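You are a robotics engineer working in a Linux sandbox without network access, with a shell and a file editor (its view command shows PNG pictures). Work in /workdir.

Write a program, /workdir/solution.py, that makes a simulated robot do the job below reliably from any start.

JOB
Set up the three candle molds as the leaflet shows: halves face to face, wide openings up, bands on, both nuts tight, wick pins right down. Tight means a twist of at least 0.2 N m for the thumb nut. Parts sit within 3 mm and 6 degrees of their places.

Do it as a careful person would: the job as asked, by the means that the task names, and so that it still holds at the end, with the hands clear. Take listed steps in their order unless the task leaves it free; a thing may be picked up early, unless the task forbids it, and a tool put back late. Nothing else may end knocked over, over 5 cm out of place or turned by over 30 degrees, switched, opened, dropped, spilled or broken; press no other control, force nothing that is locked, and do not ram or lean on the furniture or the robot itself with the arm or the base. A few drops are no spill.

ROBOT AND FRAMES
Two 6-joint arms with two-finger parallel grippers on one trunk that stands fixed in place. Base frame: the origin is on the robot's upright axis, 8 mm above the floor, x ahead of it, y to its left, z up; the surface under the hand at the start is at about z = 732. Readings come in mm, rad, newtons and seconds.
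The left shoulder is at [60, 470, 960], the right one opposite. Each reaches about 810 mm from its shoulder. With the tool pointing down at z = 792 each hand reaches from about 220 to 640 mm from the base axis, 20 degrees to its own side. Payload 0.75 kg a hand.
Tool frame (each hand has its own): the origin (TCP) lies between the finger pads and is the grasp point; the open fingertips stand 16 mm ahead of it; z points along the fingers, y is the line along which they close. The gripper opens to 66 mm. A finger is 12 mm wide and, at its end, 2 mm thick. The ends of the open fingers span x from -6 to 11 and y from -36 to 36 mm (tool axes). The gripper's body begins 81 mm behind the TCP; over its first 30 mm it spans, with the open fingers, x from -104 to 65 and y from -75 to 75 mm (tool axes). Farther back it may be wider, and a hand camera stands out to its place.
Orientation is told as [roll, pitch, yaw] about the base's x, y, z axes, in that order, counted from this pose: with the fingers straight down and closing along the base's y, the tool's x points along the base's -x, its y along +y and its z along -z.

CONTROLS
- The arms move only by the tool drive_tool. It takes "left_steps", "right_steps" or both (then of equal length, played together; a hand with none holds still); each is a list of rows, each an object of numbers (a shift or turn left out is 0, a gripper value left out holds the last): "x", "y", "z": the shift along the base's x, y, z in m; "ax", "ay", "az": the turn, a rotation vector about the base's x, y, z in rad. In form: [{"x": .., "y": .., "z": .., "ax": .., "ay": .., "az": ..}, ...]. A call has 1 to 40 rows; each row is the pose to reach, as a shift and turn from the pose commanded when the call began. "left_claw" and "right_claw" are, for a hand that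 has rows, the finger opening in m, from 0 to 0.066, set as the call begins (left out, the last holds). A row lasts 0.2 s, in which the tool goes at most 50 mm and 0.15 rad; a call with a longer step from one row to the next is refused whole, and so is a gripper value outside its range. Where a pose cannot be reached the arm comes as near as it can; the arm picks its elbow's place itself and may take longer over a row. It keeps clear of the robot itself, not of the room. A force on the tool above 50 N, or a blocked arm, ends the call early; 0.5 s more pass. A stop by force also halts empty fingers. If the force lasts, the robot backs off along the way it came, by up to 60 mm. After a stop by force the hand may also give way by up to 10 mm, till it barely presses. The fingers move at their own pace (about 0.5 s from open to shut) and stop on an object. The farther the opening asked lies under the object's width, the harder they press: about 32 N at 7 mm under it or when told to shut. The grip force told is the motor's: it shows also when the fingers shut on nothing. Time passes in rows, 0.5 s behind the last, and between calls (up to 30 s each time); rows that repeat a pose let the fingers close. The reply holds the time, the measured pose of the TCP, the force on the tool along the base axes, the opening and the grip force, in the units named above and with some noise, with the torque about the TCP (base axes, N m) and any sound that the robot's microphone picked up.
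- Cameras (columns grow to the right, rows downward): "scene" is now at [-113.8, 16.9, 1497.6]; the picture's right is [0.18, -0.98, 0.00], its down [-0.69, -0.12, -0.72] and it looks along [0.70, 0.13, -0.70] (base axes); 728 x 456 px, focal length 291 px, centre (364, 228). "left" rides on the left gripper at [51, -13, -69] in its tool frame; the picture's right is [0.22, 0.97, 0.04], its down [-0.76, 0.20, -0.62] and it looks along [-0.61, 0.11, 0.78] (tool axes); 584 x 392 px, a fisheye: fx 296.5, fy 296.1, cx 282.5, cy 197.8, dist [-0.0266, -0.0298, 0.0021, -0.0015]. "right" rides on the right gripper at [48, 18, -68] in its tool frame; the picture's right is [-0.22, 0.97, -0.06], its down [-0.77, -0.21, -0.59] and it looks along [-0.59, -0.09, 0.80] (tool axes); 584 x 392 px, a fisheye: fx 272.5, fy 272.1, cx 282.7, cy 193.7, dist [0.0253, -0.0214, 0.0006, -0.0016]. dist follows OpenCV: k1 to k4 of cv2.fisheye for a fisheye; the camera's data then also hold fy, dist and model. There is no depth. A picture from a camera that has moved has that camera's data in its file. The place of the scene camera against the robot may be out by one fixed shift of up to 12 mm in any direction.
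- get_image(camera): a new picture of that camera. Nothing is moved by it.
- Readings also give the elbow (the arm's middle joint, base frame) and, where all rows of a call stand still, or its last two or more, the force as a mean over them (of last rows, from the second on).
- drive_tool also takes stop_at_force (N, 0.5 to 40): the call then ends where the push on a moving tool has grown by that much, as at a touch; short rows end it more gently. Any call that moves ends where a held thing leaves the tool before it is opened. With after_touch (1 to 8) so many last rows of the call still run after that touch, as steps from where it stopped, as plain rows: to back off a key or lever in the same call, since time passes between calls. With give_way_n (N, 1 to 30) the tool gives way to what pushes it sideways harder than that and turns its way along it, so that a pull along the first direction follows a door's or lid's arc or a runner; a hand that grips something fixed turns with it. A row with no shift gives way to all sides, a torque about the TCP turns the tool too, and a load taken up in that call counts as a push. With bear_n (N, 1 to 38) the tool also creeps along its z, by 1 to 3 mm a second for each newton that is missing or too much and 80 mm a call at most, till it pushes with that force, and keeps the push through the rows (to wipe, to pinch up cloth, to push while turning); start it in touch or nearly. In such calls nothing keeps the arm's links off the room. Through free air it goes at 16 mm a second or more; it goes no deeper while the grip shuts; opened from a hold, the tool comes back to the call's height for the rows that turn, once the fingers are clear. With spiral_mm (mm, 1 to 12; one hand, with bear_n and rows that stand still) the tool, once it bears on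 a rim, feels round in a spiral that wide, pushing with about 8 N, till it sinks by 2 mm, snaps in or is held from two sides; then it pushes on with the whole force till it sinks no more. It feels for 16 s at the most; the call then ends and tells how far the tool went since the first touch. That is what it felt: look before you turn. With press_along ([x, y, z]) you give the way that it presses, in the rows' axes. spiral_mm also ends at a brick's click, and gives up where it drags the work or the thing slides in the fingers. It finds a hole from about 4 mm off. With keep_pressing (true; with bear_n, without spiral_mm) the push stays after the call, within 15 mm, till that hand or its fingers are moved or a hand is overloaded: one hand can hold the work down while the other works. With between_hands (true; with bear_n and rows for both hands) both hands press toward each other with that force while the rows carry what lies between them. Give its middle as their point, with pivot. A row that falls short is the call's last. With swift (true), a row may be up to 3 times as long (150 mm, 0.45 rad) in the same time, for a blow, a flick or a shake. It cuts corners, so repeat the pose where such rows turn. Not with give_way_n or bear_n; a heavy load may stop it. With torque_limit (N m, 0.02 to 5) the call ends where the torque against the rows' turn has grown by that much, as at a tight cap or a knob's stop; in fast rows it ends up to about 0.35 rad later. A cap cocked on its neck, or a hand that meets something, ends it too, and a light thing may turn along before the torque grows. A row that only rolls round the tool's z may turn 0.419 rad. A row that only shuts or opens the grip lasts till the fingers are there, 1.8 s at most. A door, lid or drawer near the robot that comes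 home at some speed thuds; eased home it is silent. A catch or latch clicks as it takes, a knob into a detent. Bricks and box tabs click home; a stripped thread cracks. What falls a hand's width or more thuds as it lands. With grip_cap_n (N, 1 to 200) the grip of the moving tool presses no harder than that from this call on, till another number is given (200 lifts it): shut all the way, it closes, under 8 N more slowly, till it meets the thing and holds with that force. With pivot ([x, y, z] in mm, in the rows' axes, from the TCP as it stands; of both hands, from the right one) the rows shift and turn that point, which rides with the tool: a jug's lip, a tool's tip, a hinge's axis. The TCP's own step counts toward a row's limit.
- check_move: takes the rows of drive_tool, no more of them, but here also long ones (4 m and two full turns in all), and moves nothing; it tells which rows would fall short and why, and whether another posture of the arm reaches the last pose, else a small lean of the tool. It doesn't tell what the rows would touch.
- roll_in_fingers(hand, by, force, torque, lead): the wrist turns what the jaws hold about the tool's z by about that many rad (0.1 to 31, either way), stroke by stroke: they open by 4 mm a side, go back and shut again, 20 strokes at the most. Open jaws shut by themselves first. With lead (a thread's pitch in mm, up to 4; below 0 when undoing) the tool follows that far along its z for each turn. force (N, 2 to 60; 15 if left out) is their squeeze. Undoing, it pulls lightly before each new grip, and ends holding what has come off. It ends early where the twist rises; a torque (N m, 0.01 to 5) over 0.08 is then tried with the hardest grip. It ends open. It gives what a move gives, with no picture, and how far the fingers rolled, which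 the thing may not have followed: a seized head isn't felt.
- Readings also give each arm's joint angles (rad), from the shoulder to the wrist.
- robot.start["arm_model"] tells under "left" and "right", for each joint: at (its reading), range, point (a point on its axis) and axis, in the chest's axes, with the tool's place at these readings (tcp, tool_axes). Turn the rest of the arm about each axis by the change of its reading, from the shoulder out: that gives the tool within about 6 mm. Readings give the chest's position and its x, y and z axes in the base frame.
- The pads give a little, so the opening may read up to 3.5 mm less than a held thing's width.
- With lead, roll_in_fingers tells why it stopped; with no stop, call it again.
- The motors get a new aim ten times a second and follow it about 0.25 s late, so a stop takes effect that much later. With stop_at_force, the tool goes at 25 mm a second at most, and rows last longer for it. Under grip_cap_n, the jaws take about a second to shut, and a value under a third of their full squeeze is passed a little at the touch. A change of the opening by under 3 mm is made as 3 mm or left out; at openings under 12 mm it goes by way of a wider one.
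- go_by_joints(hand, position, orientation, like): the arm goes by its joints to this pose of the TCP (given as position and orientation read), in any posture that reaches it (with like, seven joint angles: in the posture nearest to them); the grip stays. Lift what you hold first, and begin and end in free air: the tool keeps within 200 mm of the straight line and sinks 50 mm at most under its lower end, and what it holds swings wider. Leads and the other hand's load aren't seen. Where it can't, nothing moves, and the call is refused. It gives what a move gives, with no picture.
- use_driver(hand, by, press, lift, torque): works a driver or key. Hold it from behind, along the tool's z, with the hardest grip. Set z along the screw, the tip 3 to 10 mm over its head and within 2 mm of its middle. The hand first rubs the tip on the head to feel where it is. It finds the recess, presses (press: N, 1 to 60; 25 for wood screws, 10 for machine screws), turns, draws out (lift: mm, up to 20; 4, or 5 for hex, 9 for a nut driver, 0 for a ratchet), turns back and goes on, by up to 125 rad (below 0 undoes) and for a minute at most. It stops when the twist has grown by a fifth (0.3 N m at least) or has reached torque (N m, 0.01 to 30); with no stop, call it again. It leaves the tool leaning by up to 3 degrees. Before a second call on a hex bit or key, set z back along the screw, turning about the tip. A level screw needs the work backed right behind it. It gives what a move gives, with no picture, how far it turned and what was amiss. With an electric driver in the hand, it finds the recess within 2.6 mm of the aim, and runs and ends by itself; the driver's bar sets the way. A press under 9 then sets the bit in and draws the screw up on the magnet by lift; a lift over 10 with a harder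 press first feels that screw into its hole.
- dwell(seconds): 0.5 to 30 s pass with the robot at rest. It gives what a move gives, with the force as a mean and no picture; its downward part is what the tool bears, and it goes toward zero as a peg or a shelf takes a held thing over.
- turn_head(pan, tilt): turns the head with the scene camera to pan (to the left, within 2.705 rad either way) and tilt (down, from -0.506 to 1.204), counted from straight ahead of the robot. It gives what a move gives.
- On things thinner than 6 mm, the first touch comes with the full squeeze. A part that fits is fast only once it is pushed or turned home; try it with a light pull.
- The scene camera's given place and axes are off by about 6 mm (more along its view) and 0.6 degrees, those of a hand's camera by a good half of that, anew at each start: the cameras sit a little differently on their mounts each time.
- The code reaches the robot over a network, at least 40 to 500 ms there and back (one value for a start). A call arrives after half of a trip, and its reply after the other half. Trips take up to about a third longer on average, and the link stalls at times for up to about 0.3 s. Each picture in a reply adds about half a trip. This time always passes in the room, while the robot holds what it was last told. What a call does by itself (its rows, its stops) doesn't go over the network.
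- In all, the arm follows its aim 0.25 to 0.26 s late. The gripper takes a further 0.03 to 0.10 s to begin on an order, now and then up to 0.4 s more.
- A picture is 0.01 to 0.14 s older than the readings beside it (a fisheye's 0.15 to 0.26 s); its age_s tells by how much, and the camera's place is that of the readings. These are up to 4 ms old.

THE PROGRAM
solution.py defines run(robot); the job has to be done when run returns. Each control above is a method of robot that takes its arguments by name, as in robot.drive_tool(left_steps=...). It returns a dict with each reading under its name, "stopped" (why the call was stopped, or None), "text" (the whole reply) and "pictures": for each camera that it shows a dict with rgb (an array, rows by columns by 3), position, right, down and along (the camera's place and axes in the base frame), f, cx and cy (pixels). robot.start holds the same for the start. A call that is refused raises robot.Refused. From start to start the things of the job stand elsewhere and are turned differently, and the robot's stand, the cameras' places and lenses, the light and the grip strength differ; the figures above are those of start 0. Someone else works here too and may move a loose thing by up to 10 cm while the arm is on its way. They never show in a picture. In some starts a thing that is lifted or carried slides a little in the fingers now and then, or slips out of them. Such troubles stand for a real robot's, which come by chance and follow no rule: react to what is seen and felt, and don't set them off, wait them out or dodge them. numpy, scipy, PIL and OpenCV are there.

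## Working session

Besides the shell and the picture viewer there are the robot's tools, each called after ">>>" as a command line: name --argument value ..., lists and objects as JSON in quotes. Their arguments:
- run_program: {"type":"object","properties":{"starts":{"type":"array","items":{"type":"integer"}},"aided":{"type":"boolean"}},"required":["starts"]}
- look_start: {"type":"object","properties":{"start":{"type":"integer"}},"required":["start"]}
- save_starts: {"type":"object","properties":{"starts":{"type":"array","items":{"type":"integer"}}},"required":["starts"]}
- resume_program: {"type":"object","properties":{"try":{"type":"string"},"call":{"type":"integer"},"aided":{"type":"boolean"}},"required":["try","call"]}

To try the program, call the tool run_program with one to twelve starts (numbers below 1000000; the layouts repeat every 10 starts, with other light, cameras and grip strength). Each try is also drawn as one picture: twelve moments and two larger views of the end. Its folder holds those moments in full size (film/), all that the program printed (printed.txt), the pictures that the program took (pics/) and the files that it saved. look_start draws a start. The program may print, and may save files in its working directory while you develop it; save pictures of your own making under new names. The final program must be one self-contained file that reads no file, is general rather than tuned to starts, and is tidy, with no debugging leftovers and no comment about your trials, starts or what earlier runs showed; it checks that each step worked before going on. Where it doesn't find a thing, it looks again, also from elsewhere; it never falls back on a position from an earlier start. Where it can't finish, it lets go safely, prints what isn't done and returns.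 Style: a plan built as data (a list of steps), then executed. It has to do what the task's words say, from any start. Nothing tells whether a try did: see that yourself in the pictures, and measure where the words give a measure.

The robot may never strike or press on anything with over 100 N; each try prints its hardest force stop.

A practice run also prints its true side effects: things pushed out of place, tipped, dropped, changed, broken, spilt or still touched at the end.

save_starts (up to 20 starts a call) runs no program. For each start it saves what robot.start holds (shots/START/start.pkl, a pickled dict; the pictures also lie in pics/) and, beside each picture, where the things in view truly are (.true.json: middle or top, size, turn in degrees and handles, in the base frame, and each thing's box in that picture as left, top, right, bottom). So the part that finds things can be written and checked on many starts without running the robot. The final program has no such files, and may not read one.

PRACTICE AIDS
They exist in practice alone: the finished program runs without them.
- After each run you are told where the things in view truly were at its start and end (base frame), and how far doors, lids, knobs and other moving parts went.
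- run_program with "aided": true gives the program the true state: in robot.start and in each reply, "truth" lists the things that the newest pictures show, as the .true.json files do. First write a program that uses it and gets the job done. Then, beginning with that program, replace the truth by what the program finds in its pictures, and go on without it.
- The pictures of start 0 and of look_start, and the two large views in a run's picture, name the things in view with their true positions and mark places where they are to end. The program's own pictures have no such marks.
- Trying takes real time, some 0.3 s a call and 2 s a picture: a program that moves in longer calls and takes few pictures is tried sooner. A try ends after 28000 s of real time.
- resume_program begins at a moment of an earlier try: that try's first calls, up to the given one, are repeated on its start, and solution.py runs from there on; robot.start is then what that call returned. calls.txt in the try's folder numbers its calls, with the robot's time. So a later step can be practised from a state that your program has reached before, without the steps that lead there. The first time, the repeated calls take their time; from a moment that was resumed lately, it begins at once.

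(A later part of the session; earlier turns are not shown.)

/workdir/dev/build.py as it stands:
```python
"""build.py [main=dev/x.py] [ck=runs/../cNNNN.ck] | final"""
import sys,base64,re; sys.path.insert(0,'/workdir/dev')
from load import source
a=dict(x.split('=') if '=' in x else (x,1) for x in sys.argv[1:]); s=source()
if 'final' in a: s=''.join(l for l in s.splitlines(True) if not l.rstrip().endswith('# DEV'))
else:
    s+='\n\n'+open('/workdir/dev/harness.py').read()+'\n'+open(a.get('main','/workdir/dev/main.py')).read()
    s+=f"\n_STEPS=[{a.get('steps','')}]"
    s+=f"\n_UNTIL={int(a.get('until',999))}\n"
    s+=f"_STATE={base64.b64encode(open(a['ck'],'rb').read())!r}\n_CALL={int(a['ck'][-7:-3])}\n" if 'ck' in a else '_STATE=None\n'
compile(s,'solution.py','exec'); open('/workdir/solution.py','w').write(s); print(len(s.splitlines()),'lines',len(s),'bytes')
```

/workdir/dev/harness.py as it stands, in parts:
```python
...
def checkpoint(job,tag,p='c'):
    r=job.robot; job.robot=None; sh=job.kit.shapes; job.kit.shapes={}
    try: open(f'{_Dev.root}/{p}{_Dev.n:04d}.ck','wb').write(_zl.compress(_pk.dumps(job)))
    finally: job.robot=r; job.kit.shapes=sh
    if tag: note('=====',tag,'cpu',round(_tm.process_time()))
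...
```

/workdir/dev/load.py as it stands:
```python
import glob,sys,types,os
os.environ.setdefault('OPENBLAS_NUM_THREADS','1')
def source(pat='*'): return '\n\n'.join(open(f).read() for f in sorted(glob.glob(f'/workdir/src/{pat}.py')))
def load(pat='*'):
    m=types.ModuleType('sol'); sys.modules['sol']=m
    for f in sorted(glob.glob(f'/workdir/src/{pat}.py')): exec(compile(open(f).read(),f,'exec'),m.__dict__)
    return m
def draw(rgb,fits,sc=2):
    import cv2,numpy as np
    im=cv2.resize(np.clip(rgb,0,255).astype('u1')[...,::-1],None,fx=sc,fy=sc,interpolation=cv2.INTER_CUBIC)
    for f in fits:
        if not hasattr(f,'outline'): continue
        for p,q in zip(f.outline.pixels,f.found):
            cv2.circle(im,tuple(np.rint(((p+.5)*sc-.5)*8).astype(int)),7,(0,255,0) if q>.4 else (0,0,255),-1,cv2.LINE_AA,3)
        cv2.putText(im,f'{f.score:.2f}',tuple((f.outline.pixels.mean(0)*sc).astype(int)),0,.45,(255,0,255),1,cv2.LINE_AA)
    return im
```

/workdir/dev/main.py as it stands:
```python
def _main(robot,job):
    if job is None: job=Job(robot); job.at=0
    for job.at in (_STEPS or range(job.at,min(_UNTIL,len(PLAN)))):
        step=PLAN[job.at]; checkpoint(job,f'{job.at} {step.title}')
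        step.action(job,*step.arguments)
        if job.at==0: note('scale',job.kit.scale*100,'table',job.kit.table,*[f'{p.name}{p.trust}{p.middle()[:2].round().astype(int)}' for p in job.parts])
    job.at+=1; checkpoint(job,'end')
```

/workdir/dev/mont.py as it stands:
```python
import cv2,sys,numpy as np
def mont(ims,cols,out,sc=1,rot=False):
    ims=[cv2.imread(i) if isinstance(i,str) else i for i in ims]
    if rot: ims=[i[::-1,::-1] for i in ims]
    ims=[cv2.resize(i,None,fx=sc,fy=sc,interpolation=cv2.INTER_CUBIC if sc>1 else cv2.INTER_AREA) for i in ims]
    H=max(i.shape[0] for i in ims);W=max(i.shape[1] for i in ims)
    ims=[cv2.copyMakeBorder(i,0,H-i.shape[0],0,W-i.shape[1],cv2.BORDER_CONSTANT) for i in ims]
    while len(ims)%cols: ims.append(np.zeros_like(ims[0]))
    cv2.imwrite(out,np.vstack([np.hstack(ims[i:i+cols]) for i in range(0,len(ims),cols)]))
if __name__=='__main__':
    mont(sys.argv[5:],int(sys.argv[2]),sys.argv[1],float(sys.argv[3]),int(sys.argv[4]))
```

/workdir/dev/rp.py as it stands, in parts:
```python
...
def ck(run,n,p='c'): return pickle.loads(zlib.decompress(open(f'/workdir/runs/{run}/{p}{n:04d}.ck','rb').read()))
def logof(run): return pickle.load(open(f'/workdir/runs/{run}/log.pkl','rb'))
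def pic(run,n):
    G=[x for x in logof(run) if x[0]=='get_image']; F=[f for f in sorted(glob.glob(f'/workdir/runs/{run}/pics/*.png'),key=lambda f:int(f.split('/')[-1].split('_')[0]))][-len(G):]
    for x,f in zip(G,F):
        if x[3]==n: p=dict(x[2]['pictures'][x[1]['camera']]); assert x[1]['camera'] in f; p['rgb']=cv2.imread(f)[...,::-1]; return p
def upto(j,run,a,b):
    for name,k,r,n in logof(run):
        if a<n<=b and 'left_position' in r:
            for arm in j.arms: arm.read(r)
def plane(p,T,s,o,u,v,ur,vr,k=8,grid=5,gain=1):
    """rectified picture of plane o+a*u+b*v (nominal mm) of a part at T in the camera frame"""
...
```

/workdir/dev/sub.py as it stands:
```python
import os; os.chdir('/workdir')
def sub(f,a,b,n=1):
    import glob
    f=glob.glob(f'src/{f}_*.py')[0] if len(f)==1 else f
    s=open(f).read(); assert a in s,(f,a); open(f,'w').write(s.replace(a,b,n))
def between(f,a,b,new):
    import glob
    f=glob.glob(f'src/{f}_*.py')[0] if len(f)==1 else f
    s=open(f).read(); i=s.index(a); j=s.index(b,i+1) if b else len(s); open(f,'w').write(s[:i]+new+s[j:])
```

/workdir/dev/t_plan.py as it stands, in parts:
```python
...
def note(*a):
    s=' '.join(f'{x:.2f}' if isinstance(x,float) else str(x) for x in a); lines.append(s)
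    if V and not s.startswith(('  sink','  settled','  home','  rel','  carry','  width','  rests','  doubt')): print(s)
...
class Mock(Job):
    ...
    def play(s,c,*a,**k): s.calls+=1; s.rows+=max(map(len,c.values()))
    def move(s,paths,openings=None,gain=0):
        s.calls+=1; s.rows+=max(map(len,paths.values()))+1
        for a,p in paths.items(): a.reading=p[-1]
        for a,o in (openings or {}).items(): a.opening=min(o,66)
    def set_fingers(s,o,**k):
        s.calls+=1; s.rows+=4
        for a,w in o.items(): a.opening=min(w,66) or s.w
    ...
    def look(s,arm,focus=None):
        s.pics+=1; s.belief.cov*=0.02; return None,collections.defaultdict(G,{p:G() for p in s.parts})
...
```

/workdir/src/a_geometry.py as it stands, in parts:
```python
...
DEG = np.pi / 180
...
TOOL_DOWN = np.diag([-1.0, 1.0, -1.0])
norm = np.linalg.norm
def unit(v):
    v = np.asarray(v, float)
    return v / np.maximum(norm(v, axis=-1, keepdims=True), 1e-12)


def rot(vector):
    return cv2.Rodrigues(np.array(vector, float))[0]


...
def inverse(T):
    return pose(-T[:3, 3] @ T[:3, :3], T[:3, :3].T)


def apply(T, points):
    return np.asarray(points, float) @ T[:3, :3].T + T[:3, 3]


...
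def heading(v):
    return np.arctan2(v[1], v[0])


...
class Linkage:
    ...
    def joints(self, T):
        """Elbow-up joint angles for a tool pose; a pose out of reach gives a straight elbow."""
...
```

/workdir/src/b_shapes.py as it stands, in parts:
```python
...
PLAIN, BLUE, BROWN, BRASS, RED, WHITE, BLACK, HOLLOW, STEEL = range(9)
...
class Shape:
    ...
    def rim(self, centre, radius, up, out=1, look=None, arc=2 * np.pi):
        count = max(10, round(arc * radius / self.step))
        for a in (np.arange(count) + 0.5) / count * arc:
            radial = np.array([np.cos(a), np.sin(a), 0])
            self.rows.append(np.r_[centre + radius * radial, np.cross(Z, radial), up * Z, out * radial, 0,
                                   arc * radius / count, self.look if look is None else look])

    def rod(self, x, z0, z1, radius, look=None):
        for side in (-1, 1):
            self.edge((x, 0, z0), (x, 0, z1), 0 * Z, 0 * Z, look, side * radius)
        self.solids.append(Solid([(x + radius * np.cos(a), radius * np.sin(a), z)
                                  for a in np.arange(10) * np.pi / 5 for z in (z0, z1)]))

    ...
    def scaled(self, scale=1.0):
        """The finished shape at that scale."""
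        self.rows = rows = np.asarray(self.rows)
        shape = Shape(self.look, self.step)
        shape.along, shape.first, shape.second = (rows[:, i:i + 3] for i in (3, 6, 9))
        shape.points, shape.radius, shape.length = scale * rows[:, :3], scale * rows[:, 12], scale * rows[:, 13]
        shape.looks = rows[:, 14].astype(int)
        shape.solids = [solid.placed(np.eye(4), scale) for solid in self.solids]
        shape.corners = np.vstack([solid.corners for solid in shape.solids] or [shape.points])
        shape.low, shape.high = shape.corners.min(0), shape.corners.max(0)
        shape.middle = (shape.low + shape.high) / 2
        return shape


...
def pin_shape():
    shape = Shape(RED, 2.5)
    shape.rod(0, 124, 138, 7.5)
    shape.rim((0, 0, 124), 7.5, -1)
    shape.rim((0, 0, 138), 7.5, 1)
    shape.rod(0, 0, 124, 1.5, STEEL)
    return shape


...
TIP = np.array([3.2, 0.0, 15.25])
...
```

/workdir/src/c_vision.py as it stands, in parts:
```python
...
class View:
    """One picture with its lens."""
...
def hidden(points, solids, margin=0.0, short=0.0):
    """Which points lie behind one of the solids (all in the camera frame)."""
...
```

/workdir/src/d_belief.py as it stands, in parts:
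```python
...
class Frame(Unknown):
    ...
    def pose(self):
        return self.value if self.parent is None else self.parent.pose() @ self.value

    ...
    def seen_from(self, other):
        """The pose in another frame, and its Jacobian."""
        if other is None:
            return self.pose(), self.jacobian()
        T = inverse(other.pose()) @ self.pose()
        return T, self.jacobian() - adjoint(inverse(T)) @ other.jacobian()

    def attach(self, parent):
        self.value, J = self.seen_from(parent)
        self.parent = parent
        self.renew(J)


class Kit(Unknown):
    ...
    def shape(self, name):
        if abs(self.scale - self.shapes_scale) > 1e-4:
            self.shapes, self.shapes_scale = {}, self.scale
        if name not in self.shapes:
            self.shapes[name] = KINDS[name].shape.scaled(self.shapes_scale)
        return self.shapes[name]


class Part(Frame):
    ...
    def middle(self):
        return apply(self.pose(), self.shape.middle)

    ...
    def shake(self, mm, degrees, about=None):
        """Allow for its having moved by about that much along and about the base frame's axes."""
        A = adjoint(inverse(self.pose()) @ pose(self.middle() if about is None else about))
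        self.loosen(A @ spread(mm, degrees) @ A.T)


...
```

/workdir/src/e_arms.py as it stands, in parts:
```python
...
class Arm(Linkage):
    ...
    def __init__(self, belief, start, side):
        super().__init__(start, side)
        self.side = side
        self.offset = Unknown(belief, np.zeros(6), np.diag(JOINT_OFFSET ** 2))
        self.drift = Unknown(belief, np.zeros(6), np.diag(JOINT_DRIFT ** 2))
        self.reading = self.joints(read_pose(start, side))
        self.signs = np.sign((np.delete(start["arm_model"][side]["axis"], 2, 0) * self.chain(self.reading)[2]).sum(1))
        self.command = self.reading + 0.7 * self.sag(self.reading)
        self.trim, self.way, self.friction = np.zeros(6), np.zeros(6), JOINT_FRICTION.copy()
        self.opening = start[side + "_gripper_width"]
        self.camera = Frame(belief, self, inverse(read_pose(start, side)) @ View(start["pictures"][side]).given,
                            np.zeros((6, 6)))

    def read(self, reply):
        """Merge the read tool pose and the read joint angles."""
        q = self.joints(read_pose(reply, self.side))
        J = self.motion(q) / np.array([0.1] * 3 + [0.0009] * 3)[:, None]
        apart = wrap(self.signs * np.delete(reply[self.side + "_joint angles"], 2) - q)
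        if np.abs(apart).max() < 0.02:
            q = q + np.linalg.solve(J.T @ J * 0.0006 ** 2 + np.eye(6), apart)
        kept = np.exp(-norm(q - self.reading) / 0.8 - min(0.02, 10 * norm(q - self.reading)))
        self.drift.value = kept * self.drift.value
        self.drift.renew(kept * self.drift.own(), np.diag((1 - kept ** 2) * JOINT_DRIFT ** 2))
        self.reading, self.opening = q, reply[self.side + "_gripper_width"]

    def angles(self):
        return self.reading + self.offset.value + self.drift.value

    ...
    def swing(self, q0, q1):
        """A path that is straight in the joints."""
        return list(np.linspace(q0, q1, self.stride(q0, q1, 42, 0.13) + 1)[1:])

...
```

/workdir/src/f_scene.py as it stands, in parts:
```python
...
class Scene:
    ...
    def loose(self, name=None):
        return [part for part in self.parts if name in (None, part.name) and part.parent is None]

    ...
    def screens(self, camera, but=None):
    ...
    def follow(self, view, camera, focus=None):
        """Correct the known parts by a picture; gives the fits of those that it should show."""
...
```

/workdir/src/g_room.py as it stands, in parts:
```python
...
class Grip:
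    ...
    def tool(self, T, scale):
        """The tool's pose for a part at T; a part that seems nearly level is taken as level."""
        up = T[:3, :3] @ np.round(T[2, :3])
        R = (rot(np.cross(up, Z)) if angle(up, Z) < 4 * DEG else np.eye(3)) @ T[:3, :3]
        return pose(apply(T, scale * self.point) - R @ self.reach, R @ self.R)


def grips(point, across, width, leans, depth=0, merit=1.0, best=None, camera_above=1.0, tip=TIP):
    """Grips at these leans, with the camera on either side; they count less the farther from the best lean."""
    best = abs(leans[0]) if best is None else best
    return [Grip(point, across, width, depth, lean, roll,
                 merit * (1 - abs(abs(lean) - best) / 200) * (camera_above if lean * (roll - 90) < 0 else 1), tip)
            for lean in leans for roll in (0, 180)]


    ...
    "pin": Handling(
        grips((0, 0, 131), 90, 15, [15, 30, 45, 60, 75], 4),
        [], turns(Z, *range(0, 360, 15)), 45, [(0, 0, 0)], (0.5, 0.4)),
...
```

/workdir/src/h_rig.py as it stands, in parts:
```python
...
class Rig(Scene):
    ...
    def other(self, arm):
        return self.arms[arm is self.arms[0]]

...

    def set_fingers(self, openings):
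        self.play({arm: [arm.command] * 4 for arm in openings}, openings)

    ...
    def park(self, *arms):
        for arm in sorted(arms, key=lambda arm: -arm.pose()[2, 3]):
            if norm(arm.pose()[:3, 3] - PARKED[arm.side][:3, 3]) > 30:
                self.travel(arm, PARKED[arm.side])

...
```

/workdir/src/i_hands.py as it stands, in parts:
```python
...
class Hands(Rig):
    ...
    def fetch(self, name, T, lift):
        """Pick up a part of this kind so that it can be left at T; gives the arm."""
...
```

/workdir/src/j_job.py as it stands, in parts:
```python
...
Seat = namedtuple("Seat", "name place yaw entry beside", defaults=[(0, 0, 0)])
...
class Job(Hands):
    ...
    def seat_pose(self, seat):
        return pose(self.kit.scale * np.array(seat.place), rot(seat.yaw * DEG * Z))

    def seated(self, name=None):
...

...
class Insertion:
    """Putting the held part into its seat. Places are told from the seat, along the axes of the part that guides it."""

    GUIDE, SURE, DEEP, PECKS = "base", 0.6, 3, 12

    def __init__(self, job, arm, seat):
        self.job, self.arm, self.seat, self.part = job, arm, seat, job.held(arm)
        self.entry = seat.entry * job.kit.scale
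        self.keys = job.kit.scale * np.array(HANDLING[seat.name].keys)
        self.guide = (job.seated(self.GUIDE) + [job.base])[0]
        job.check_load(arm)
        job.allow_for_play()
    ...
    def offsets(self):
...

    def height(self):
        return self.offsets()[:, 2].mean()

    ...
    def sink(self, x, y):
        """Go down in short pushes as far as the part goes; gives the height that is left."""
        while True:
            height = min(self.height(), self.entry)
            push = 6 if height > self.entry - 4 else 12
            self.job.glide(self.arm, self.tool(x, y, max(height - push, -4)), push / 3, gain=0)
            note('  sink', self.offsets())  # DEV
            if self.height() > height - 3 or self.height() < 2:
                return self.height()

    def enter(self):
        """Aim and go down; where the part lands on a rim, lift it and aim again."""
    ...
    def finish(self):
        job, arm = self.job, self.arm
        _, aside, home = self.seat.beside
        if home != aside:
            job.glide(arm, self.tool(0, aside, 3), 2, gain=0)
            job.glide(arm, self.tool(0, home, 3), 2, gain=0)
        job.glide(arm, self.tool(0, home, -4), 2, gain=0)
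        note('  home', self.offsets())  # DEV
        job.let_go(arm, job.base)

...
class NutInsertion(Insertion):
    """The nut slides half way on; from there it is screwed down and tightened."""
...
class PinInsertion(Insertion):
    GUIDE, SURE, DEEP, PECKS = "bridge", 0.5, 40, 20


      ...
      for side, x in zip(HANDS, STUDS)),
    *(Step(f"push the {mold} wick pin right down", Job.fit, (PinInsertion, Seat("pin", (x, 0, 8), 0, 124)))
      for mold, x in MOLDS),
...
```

```bash
cd /workdir && cut -c1-250 runs/015_start0/trace.txt; cat v/plan.txt
```

```text
409 0s ===== 17 push the right wick pin right down cpu 0
409 0s   route merit 0.28 right [361.8 -37.3 913.4] [290.0 -500.0 1040.0] [261.8 11.8 910.3] [15.1 9.6 4.5 0.1 -4.0 -10.7 -10.1 -1.0 -9.3 -1.2 10.9 9.5 13.0 28.7 40.0 40.0 40.0 40.0 40.0 40.0 40.0 40.0 40.0 40.0 40.0 40.0 40.0 40.0 40.0] [10.0 10.0 1
412 1077s   look left
412 1077s   turns pin 0.94
412 1077s pick pin [608.3 -178.5 801.3] right rating 0.57 lean 30.00 width 14.39 camera below
415 1091s   look right *pin:0.96/2
417 1093s   look right *pin:0.97/1
421 1100s   width 12.70 of 14.39
422 1102s ===== holding cpu 28
423 1102s   look right *pin:0.92/2
425 1108s   look right *pin:0.89/1
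425 1108s   doubt 3.57 [0.4 0.9] at [-6.7 5.3 133.7]
427 1118s   look left base:0.91/2 half:0.38/17 *pin:0.93/6 band:0.54/1 band:0.53/0 band:0.46/1
427 1118s   doubt 0.59 [0.4 0.9] at [2.9 1.0 134.3]
429 1122s   look left base:0.95/0 *pin:0.98/0
432 1126s   settled [0.2 -0.6 122.6] attempt 1
433 1128s   sink [0.9 -1.4 112.0]
434 1130s   sink [0.3 -1.2 99.4]
435 1132s   sink [1.0 -1.4 86.3]
436 1134s   sink [0.4 -1.3 73.5]
437 1135s   sink [0.9 -1.9 60.6]
438 1137s   sink [0.4 -2.4 47.9]
439 1139s   sink [2.4 -0.5 34.7]
440 1141s   sink [1.1 -0.6 21.5]
441 1142s   sink [0.8 -1.1 8.4]
442 1144s   sink [-3.1 0.4 3.3]
443 1146s   sink [-3.2 0.4 3.2]
443 1146s ===== entered cpu 30
444 1148s   home [-3.0 1.2 3.1]
447 1152s   look right base:0.81/1 *pin:0.94/2
447 1152s   released [-4.1 1.2 1.5] [0.4 1.8 0.0]
447 1152s ===== 14 screw the right nut tight cpu 30
447 1152s   route merit 0.27 left [208.8 -24.1 920.8] [290.0 500.0 1040.0] [257.9 -90.9 907.9] [10.7 3.0 6.3 4.0 2.5 -16.2 14.1 17.1 28.3 40.0 40.0 40.0 40.0 40.0 40.0 40.0 40.0 40.0 40.0 40.0 40.0 40.0 40.0 40.0 40.0 40.0 40.0 40.0 40.0 40.0 40.0] [
451 1167s   look right base:0.87/2 half:0.50/2 half:0.40/1
451 1167s   turns nut 0.99
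451 1167s pick nut [299.4 -267.7 736.6] right rating 1.00 lean 0.00 width 26.86 camera below
453 1171s   look right *nut:0.87/0
457 1178s   width 24.80 of 26.86
458 1180s ===== holding cpu 31
459 1180s   look right *nut:0.92/3
461 1186s   look right *nut:0.88/3
461 1186s   doubt 0.72 [0.2 1.0] at [1.3 -0.2 26.2]
464 1197s   look left base:0.82/1 *nut:0.87/3 band:0.44/2 band:0.42/3 band:0.54/5
464 1197s   doubt 0.54 [-0.0 1.0] at [0.5 0.1 27.7]
465 1199s   settled [-0.4 0.1 20.0] attempt 1
466 1202s   sink [0.4 -0.4 9.4]
467 1203s   sink [-0.4 -0.7 8.0]
467 1203s ===== entered cpu 32
468 1232s TEXT fingers rolled: 6.283 | strokes: 3
469 1232s   look right *nut:0.85/2
469 1232s   rolled [0.3 -0.5 7.3] tool [0.1 0.5 22.4] 38.40 None
472 1265s TEXT fingers rolled: 6.283 | strokes: 3
473 1265s   look right *nut:0.80/1
473 1265s   rolled [0.4 -0.5 5.8] tool [-1.5 -0.7 17.2] 39.70 None
476 1332s TEXT fingers rolled: 6.283 | strokes: 3
477 1332s   look right *nut:0.80/1
477 1332s   rolled [0.6 -0.3 4.4] tool [1.9 0.8 15.6] 65.70 None
480 1410s TEXT fingers rolled: 3.7 | strokes: 4 | stopped: the twist at the wrist rose to the torque asked for
481 1410s   look right *nut:0.79/2
481 1410s   rolled [-0.1 -0.2 4.1] tool [-4.7 2.2 5.7] 65.70 the twist at the wrist rose to the torque asked for
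481 1410s ===== tight cpu 33
483 1413s   look right base:0.99/0 *nut:0.75/0 pin:0.54/0
483 1413s   released [-0.2 -0.2 4.0] [0.1 -0.1 2.7]
483 1413s ===== end cpu 33
0 17 cpu 69 sim 933 pics 110   L.93 L1.00 L.60 L.55 L.66 L.92+L.62 R.68 R1.00 R.59 L.95 L1.00!! R.83+L1.00 R1.00 R.47 R.53! R.53
1 17 cpu 48 sim 901 pics 110   L.94 L1.00 L.60 L.64! L.66 L.50 R.70 R1.00 R.88+R.88 L1.00! L1.00! L.51+L1.00 R1.00 R.49 R.59 R.59
2 17 cpu 57 sim 1003 pics 125  L1.00+L1.00 L.96 L1.00 L.60 L.59 L.62 L.70+L.66 R.72 R.72 R.94+R.89 L.95 R1.00 R.90+L.74 R1.00 R.47 R.61 R.61
3 17 cpu 56 sim 1037 pics 125  L1.00 L.96 L1.00 L.60 L.70+L.67 L.66+L.72 L.40+L.67 R.73 R.73 R.33 L.77 L1.00 R.90+L1.00 R1.00 R.47 R.61 R.61
4 17 cpu 63 sim 986 pics 120  L1.00! L.93 L1.00 L.60 L.65 L.70 L.70+L.65 R.71 R.88 R.36+R.87 L1.00! L1.00!! R.84+L1.00 R.99 R.49 R.58 R.49
5 17 cpu 61 sim 1069 pics 125  L1.00+R1.00 L.93 L1.00 L.60 L.61 L.67 L.90+L.61 R.56 R.83 R.72+R.82 L.95 L1.00!! R1.00+L.64 R1.00 R.49 R.53 R.53
7 17 cpu 42 sim 963 pics 115  L.95+R1.00 L.96! L1.00! L.60 L.70 L.72 L.43 R.71 R.71 R.34 L1.00 L1.00 R.90+L1.00 R1.00 R.48 R.67 R.67
8 17 cpu 53 sim 955 pics 115   L.96 L1.00 L.60 L.57! L.68 L.85+L.65 R.69 R.94 R.45+R.90 L.95 R.91 R.96+L.93 R.49 R.51 R.62 R.53
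9 17 cpu 59 sim 1091 pics 130  L.95+R1.00 L.93 L.95 L.60 L.45+L.67 L.63+L.72 L.08+L.67 R.67 R1.00 R.41 L.86 L1.00 R.84+L1.00 R1.00 R.50 R.57 R.57!
```

```bash
cd /workdir && python3 - <<'E'
import sys; sys.path.insert(0,'dev')
from rp import *
ims=[]
for n,side in ((447,1),(464,0),(483,1),(461,1)):
    j=ck('015_start0',n,'l'); p=pic('015_start0',n); arm=j.arms[side]; j.follow(View(p),arm.camera)
    br=j.seated('bridge')[0]; T=br.seen_from(arm.camera)[0]; T=T if (br.value[0,0]>0) else T@pose(R=rot(np.pi*Z))
    s=j.kit.scale; c=inverse(T)[:3,3]/s-(85,0,26); u=unit(np.cross(Z,c)); print(n,c)
    ims.append(plane(p,T,s,(85,0,26),u,unit(np.cross(c,u)),(-22,22),(-25,30),k=9))
cv2.imwrite('v/a.jpg',np.hstack(ims))
E
python3 dev/mont.py v/b.jpg 3 0.5 0 runs/015_start0/o04{12,17,23,25,27,29}.jpg
```

```text
447 [ 95.95 -38.08  88.91]
464 [-114.89 -201.02  168.06]
483 [ 78.15 -38.36 126.31]
461 [  3.79  15.95 122.66]
```

View /workdir/v/a.jpg

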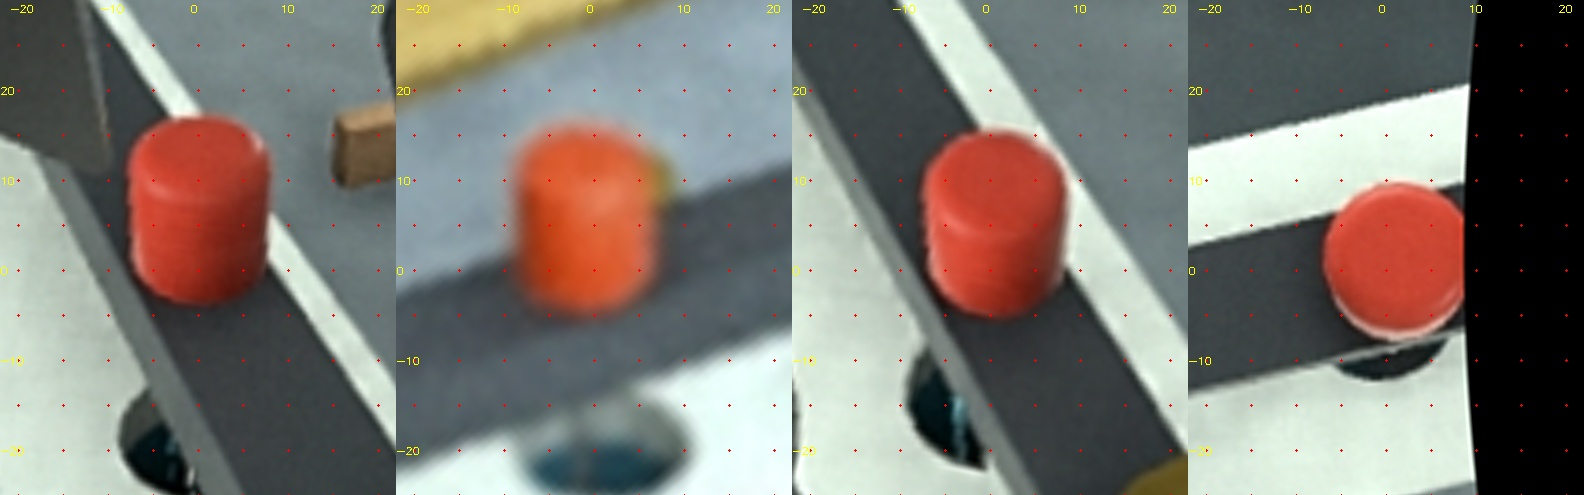

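View /workdir/v/b.jpg

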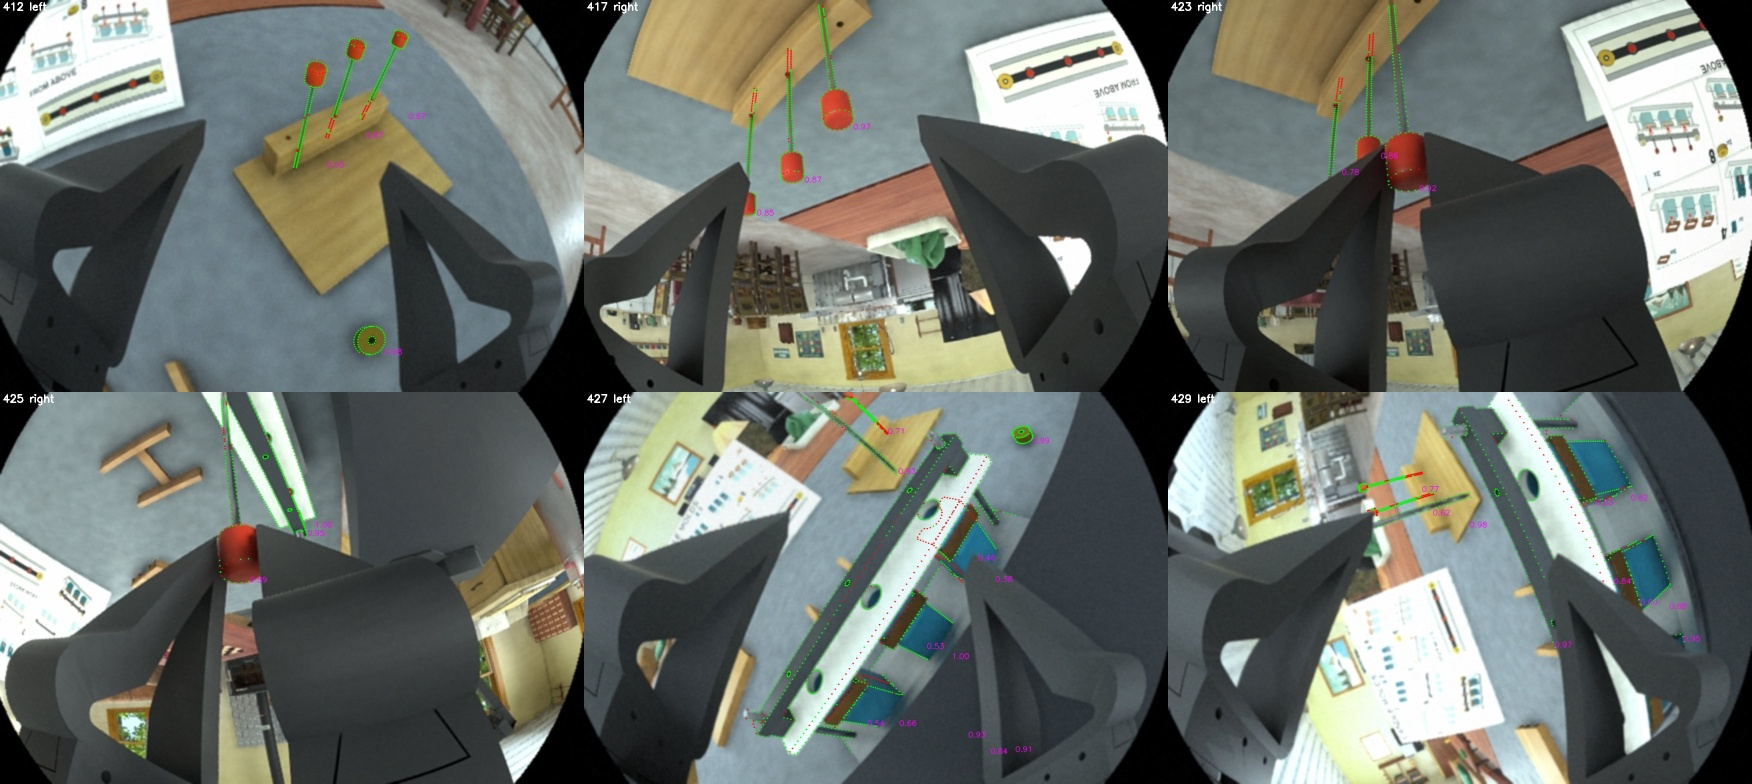

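```bash
cd /workdir && python3 - <<'E'
import json,glob
for st in (0,3,5):
    f=sorted(glob.glob(f'shots/{st}/pics/*scene*.true.json'))[0]; d=json.load(open(f)); d=d if isinstance(d,list) else d.get('things',d)
    seen=set()
    for t in d:
        if t['name'] not in seen and any(k in t['name'] for k in ('pin','nut','base')): seen.add(t['name']); print(st,t)
E
ls v | head -50
```

```text
0 {'name': 'mold base', 'centre': [582.0, 75.0, 803.0], 'size': [288.0, 69.0, 142.0], 'yaw': -92.0, 'tilt': 0, 'foot_top_z': [732.0, 874.0], 'box': [343, 219, 428, 259]}
0 {'name': 'wick pin', 'centre': [608.0, -167.0, 806.0], 'size': [14.0, 14.0, 132.0], 'yaw': -91.0, 'tilt': 2, 'foot_top_z': [740.0, 873.0]}
0 {'name': 'pin bridge', 'centre': [372.0, 61.0, 752.0], 'size': [288.0, 15.0, 25.0], 'yaw': 84.0, 'tilt': 0, 'foot_top_z': [740.0, 765.0], 'box': [334, 276, 429, 308]}
0 {'name': 'thumb nut', 'centre': [424.0, -155.0, 739.0], 'size': [27.0, 27.0, 13.0], 'yaw': 19.0, 'tilt': 0, 'foot_top_z': [732.0, 746.0], 'box': [447, 286, 457, 295]}
3 {'name': 'mold base', 'centre': [568.0, 20.0, 815.0], 'size': [305.0, 73.0, 150.0], 'yaw': -86.0, 'tilt': 0, 'foot_top_z': [740.0, 890.0], 'box': [339, 173, 443, 216]}
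3 {'name': 'wick pin', 'centre': [590.0, -243.0, 818.0], 'size': [15.0, 15.0, 140.0], 'yaw': -83.0, 'tilt': 2, 'foot_top_z': [748.0, 888.0]}
3 {'name': 'pin bridge', 'centre': [327.0, 113.0, 753.0], 'size': [305.0, 16.0, 26.0], 'yaw': 80.0, 'tilt': 0, 'foot_top_z': [740.0, 766.0], 'box': [293, 250, 405, 288]}
3 {'name': 'thumb nut', 'centre': [481.0, -257.0, 755.0], 'size': [28.0, 28.0, 14.0], 'yaw': 123.0, 'tilt': 0, 'foot_top_z': [748.0, 762.0], 'box': [479, 231, 490, 241]}
5 {'name': 'mold base', 'centre': [546.0, 66.0, 805.0], 'size': [281.0, 67.0, 139.0], 'yaw': -93.0, 'tilt': 0, 'foot_top_z': [735.0, 874.0], 'box': [313, 155, 422, 213]}
5 {'name': 'wick pin', 'centre': [590.0, -187.0, 807.0], 'size': [14.0, 14.0, 129.0], 'yaw': -94.0, 'tilt': 2, 'foot_top_z': [743.0, 872.0], 'box': [467, 156, 476, 175]}
5 {'name': 'pin bridge', 'centre': [317.0, 20.0, 748.0], 'size': [281.0, 15.0, 24.0], 'yaw': -85.0, 'tilt': 0, 'foot_top_z': [735.0, 760.0], 'box': [317, 265, 441, 277]}
5 {'name': 'thumb nut', 'centre': [427.0, -181.0, 742.0], 'size': [26.0, 26.0, 13.0], 'yaw': -109.0, 'tilt': 0, 'foot_top_z': [735.0, 749.0], 'box': [458, 234, 470, 245]}
a.jpg
a.png
a0.png
a3.png
a5.png
a8.png
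b.jpg
b.png
c.png
plan.txt
s0.png
s1.png
s2.png
s3.png
s4.png
s5.png
s6.png
s7.png
s8.png
s9.png
```

```bash
cd /workdir && python3 - <<'E'
import sys; sys.path.insert(0,'dev')
from rp import *
ims=[]
for n,side,z in ((417,1,131),(423,1,131),(412,0,131),(427,0,5),(429,0,5)):
    j=ck('015_start0',n,'l'); p=pic('015_start0',n); arm=j.arms[side]; j.follow(View(p),arm.camera)
    pin=j.focus or min(j.loose('pin'),key=lambda p:-p.middle()[1]); T=pin.seen_from(arm.camera)[0]
    s=j.kit.scale; c=inverse(T)[:3,3]/s-(0,0,z); u=unit(np.cross(Z,c)); print(n,c)
    ims.append(plane(p,T,s,(0,0,0),u,Z,(-16,16),(z-22,z+22),k=10))
cv2.imwrite('v/a.jpg',np.hstack(ims))
p=pic('015_start0',423)['rgb'][...,::-1]; a=cv2.resize(cv2.rotate(p[30:260,420:584],cv2.ROTATE_180),None,fx=3.5,fy=3.5,interpolation=cv2.INTER_CUBIC)
p=pic('015_start0',412)['rgb'][...,::-1]; b=cv2.resize(p[0:230,0:200],None,fx=3.5,fy=3.5,interpolation=cv2.INTER_CUBIC)
cv2.imwrite('v/b.jpg',np.hstack([a,b]))
E
```

```text
417 [102.6   -7.5   90.66]
423 [79.64 -7.59 48.22]
412 [-166.28   60.36  133.15]
427 [ -92.32 -175.14   99.39]
429 [ -64.64 -138.86   77.8 ]
```

View /workdir/v/a.jpg

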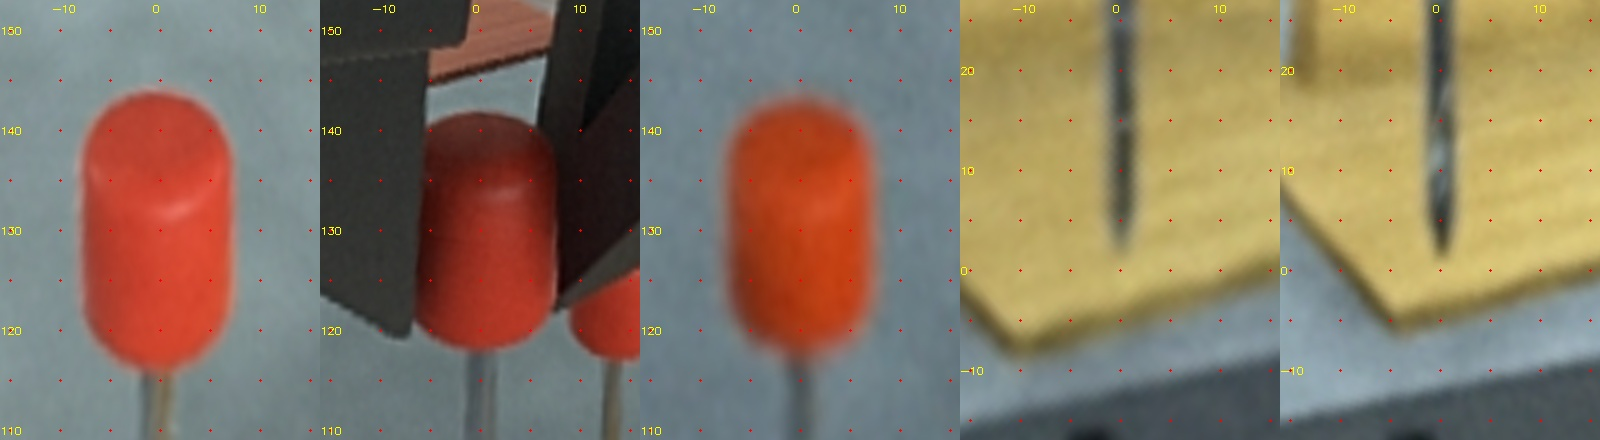

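View /workdir/v/b.jpg

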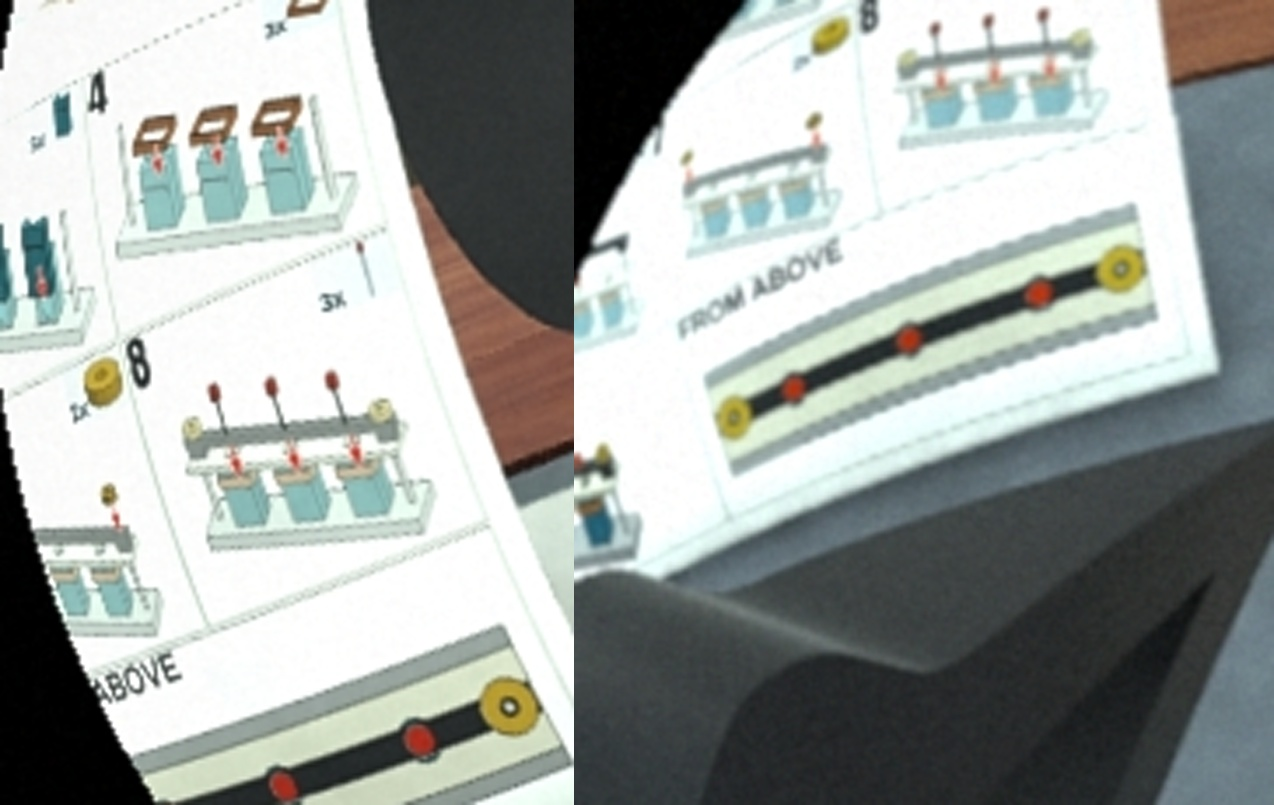

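```bash
cd /workdir && python3 - <<'E'
import sys; sys.path.insert(0,'dev')
from rp import *
c=[]
for run in ('011_start0','011_start3'):
  L={x[3]:x[1]['camera'] for x in logof(run) if x[0]=='get_image'}
  for f in sorted(glob.glob(f'runs/{run}/l0*.ck')):
    n=int(f[-7:-3]); j=ck(run,n,'l'); arm=j.arms[L[n]=='right']
    for i,h in enumerate(j.parts):
        if h.name=='half' and h.trust>1 and not h.seat:
            T=h.seen_from(arm.camera)[0]; e=inverse(T)[:3,3]-(0,-9.5,10); P=apply(T,np.array([(0,-11,5.),(0,-11,25)]))
            if -e[1]/norm(e)>.5 and (P[:,2]/norm(P,axis=1)>.85).all() and not hidden(P,j.screens(arm.camera,h)).any(): c.append((-e[1]/norm(e)**2,run,n,i,L[n]))
c.sort(reverse=True); ims=[]
for q,run,n,i,side in c[:4]:
    j=ck(run,n,'l'); arm=j.arms[side=='right']; h=j.parts[i]; p=pic(run,n); j.follow(View(p),arm.camera); T=h.seen_from(arm.camera)[0]; print(run,n,inverse(T)[:3,3])
    ims.append(plane(p,T,j.kit.scale,(0,-9.5,0),X,Z,(-25,25),(-8,95),k=7,grid=10,gain=1.6))
cv2.imwrite('v/a.jpg',np.hstack(ims))
E
```

```text
Traceback (most recent call last):
  File "<stdin>", line 16, in <module>
ValueError: need at least one array to concatenate
```

View /workdir/v/a.jpg

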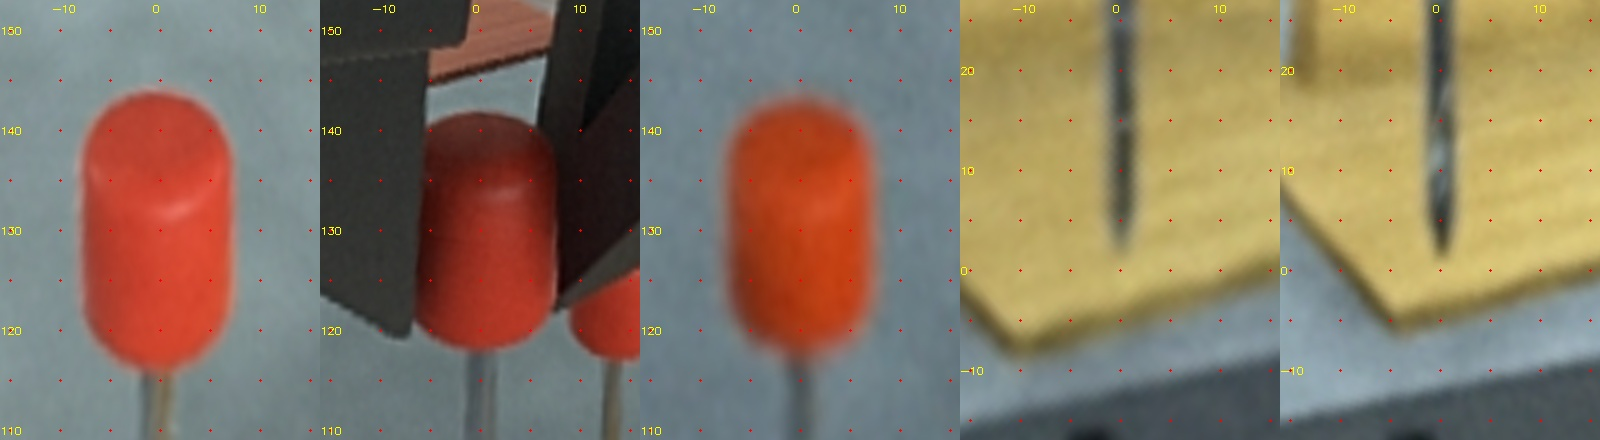

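```bash
cd /workdir && ls runs/011_start0 | grep -c '^l0'; python3 - <<'E'
import sys; sys.path.insert(0,'dev')
from rp import *
c=[]
for run in ('011_start0','011_start3'):
  L={x[3]:x[1]['camera'] for x in logof(run) if x[0]=='get_image'}
  cs=[int(f[-7:-3]) for f in sorted(glob.glob(f'runs/{run}/c0*.ck'))]
  for n in L:
    if L[n]=='scene' or n<cs[1]: continue
    c0=max(x for x in cs if x<n); j=ck(run,c0); upto(j,run,c0,n); arm=j.arms[L[n]=='right']
    for i,h in enumerate(j.parts):
        if h.name=='half' and h.trust>0 and not h.seat and (h.parent is None or n-c0<8):
            T=h.seen_from(arm.camera)[0]; e=inverse(T)[:3,3]-(0,-9.5,10); P=apply(T,np.array([(0,-11,5.),(0,-11,25)]))
            if -e[1]/norm(e)>.45 and (P[:,2]/norm(P,axis=1)>.8).all() and not hidden(P,j.screens(arm.camera,h)).any(): c.append((-e[1]/norm(e)**2,run,n,i,L[n],c0))
c.sort(reverse=True); ims=[]
for q,run,n,i,side,c0 in c:
    j=ck(run,c0); upto(j,run,c0,n); arm=j.arms[side=='right']; h=j.parts[i]; p=pic(run,n); f=j.follow(View(p),arm.camera,h).get(h)
    if f is None or f.score<.75: continue
    T=f.T; print(run,n,inverse(T)[:3,3])
    ims.append(plane(p,T,j.kit.scale,(0,-9.5,0),X,Z,(-25,25),(-8,95),k=6,grid=10,gain=1.6))
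    if len(ims)==5: break
cv2.imwrite('v/c.jpg',np.hstack(ims))
E
```

```text
0
011_start3 105 [ 145.87 -274.05  181.31]
011_start0 71 [ 180.29 -398.27  170.72]
011_start0 69 [ 184.23 -396.99  170.96]
011_start0 67 [ 185.19 -397.32  171.75]
011_start0 50 [ -90.19 -423.76  254.16]
```

View /workdir/v/c.jpg

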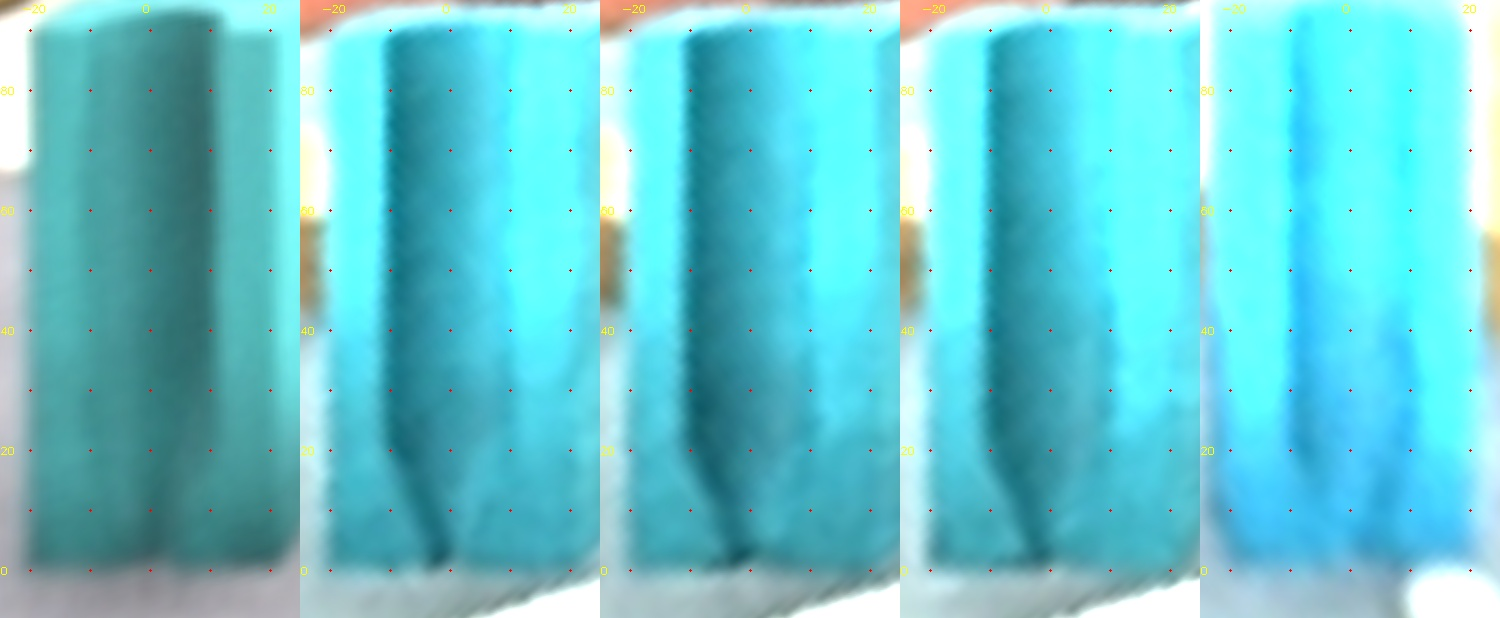

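```bash
cd /workdir && python3 - <<'E'
import sys; sys.path.insert(0,'dev')
from sub import *
between('b','    shape.rod(0, 124, 138, 7.5)','    return shape','''    shape.rod(0, 123, 137, 7.5)
    shape.rim((0, 0, 122.6), 7.3, -1)
    shape.rim((0, 0, 137.3), 7.2, 1)
    shape.rod(0, 2, 123, 1.5, STEEL)
''')
sub('j','Seat("pin", (x, 0, 8), 0, 124)','Seat("pin", (x, 0, 10), 0, 122)')
sub('g','grips((0, 0, 131), 90, 15','grips((0, 0, 130.5), 90, 15')
sub('j','GUIDE, SURE, DEEP, PECKS = "base", 0.6, 3, 12','GUIDE, SURE, DEEP, PRESS, PECKS = "base", 0.6, 3, 4, 12')
sub('j','GUIDE, SURE, DEEP, PECKS = "bridge", 0.5, 40, 20','GUIDE, SURE, PRESS, PECKS = "bridge", 0.5, 0, 20')
sub('j','max(height - push, -4)','max(height - push, -self.PRESS)')
sub('j','self.tool(0, home, -4)','self.tool(0, home, -self.PRESS)')
sub('h','''    def set_fingers(self, openings):
        self.play({arm: [arm.command] * 4 for arm in openings}, openings)''','''    def set_fingers(self, openings, rows=4, **options):
        self.play({arm: [arm.command] * rows for arm in openings}, openings, **options)''')
sub('e','''        self.reading, self.opening = q, reply[self.side + "_gripper_width"]
''','''        self.reading, self.opening = q, reply[self.side + "_gripper_width"]
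        self.twist = reply[self.side + "_ft_torque"][2]
''')
sub('e','''        self.opening = start[side + "_gripper_width"]
''','''        self.opening, self.twist = start[side + "_gripper_width"], 0.0
''')
E
cat > dev/x_nut.py <<'E'
def _main(robot,job):
    seat=Seat('nut',(135,0,132),0,16,(0,0,0))
    arm=job.fetch('nut', job.base.pose()@job.seat_pose(seat), 28)
    ins=NutInsertion(job,arm,seat); part=ins.part; other=job.other(arm)
    ins.enter(); job.park(other)
    part.attach(job.base)
    def st(t): note(t,f'q6 {arm.reading[5]:.3f} lag {arm.command[5]-arm.reading[5]:.3f} twist {arm.twist:.2f} open {arm.opening}','tool',(inverse(job.base.pose()@ins.goal)@arm.pose())[:3,3])
    def see():
        part.shake((.1,.1,1),.3); job.base.shake((1,1,.1),(.02,.02,1),part.middle()); job.look(arm,part); note('nut',ins.offsets(),'base',job.base.pose()[:2,3],heading(job.base.pose()[:,0])/DEG)
    def ready():
        job.set_fingers({arm:38})
        q=arm.joints(pose(apply(job.base.pose()@ins.goal,(ins.height()+6*job.kit.scale+TIP[2])*Z),TOOL_DOWN)); q[5]=-2.6
        job.move({arm:arm.swing(arm.angles(),q)}); job.move({arm:[q]},gain=.3); st('ready')
    note('limits',arm.limits[5]*100)
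    for i in range(9):
        ready()
        job.set_fingers({arm:0},7,grip_cap_n=8); st('gripped')
        for k in range(1 if i<6 else 4):
            job.play({arm:[arm.command+np.eye(6)[5]*(5.2 if i<6 else 1.3)]*2}); st('stroke')
            if abs(arm.twist)>.12: break
        see()
        if abs(arm.twist)>.12 and i>5: break
    ready(); checkpoint(job,'down')
    job.set_fingers({arm:0},7,grip_cap_n=200); st('hard')
    for i in range(30):
        job.play({arm:[arm.command+np.eye(6)[5]*.03]*2}); st('inc')
        if i%6==5: see()
    job.set_fingers({arm:38}); st('open'); see()
E
python3 dev/build.py main=dev/x_nut.py ck=runs/013_start0/c0409.ck
```

```text
2027 lines 304879 bytes
```

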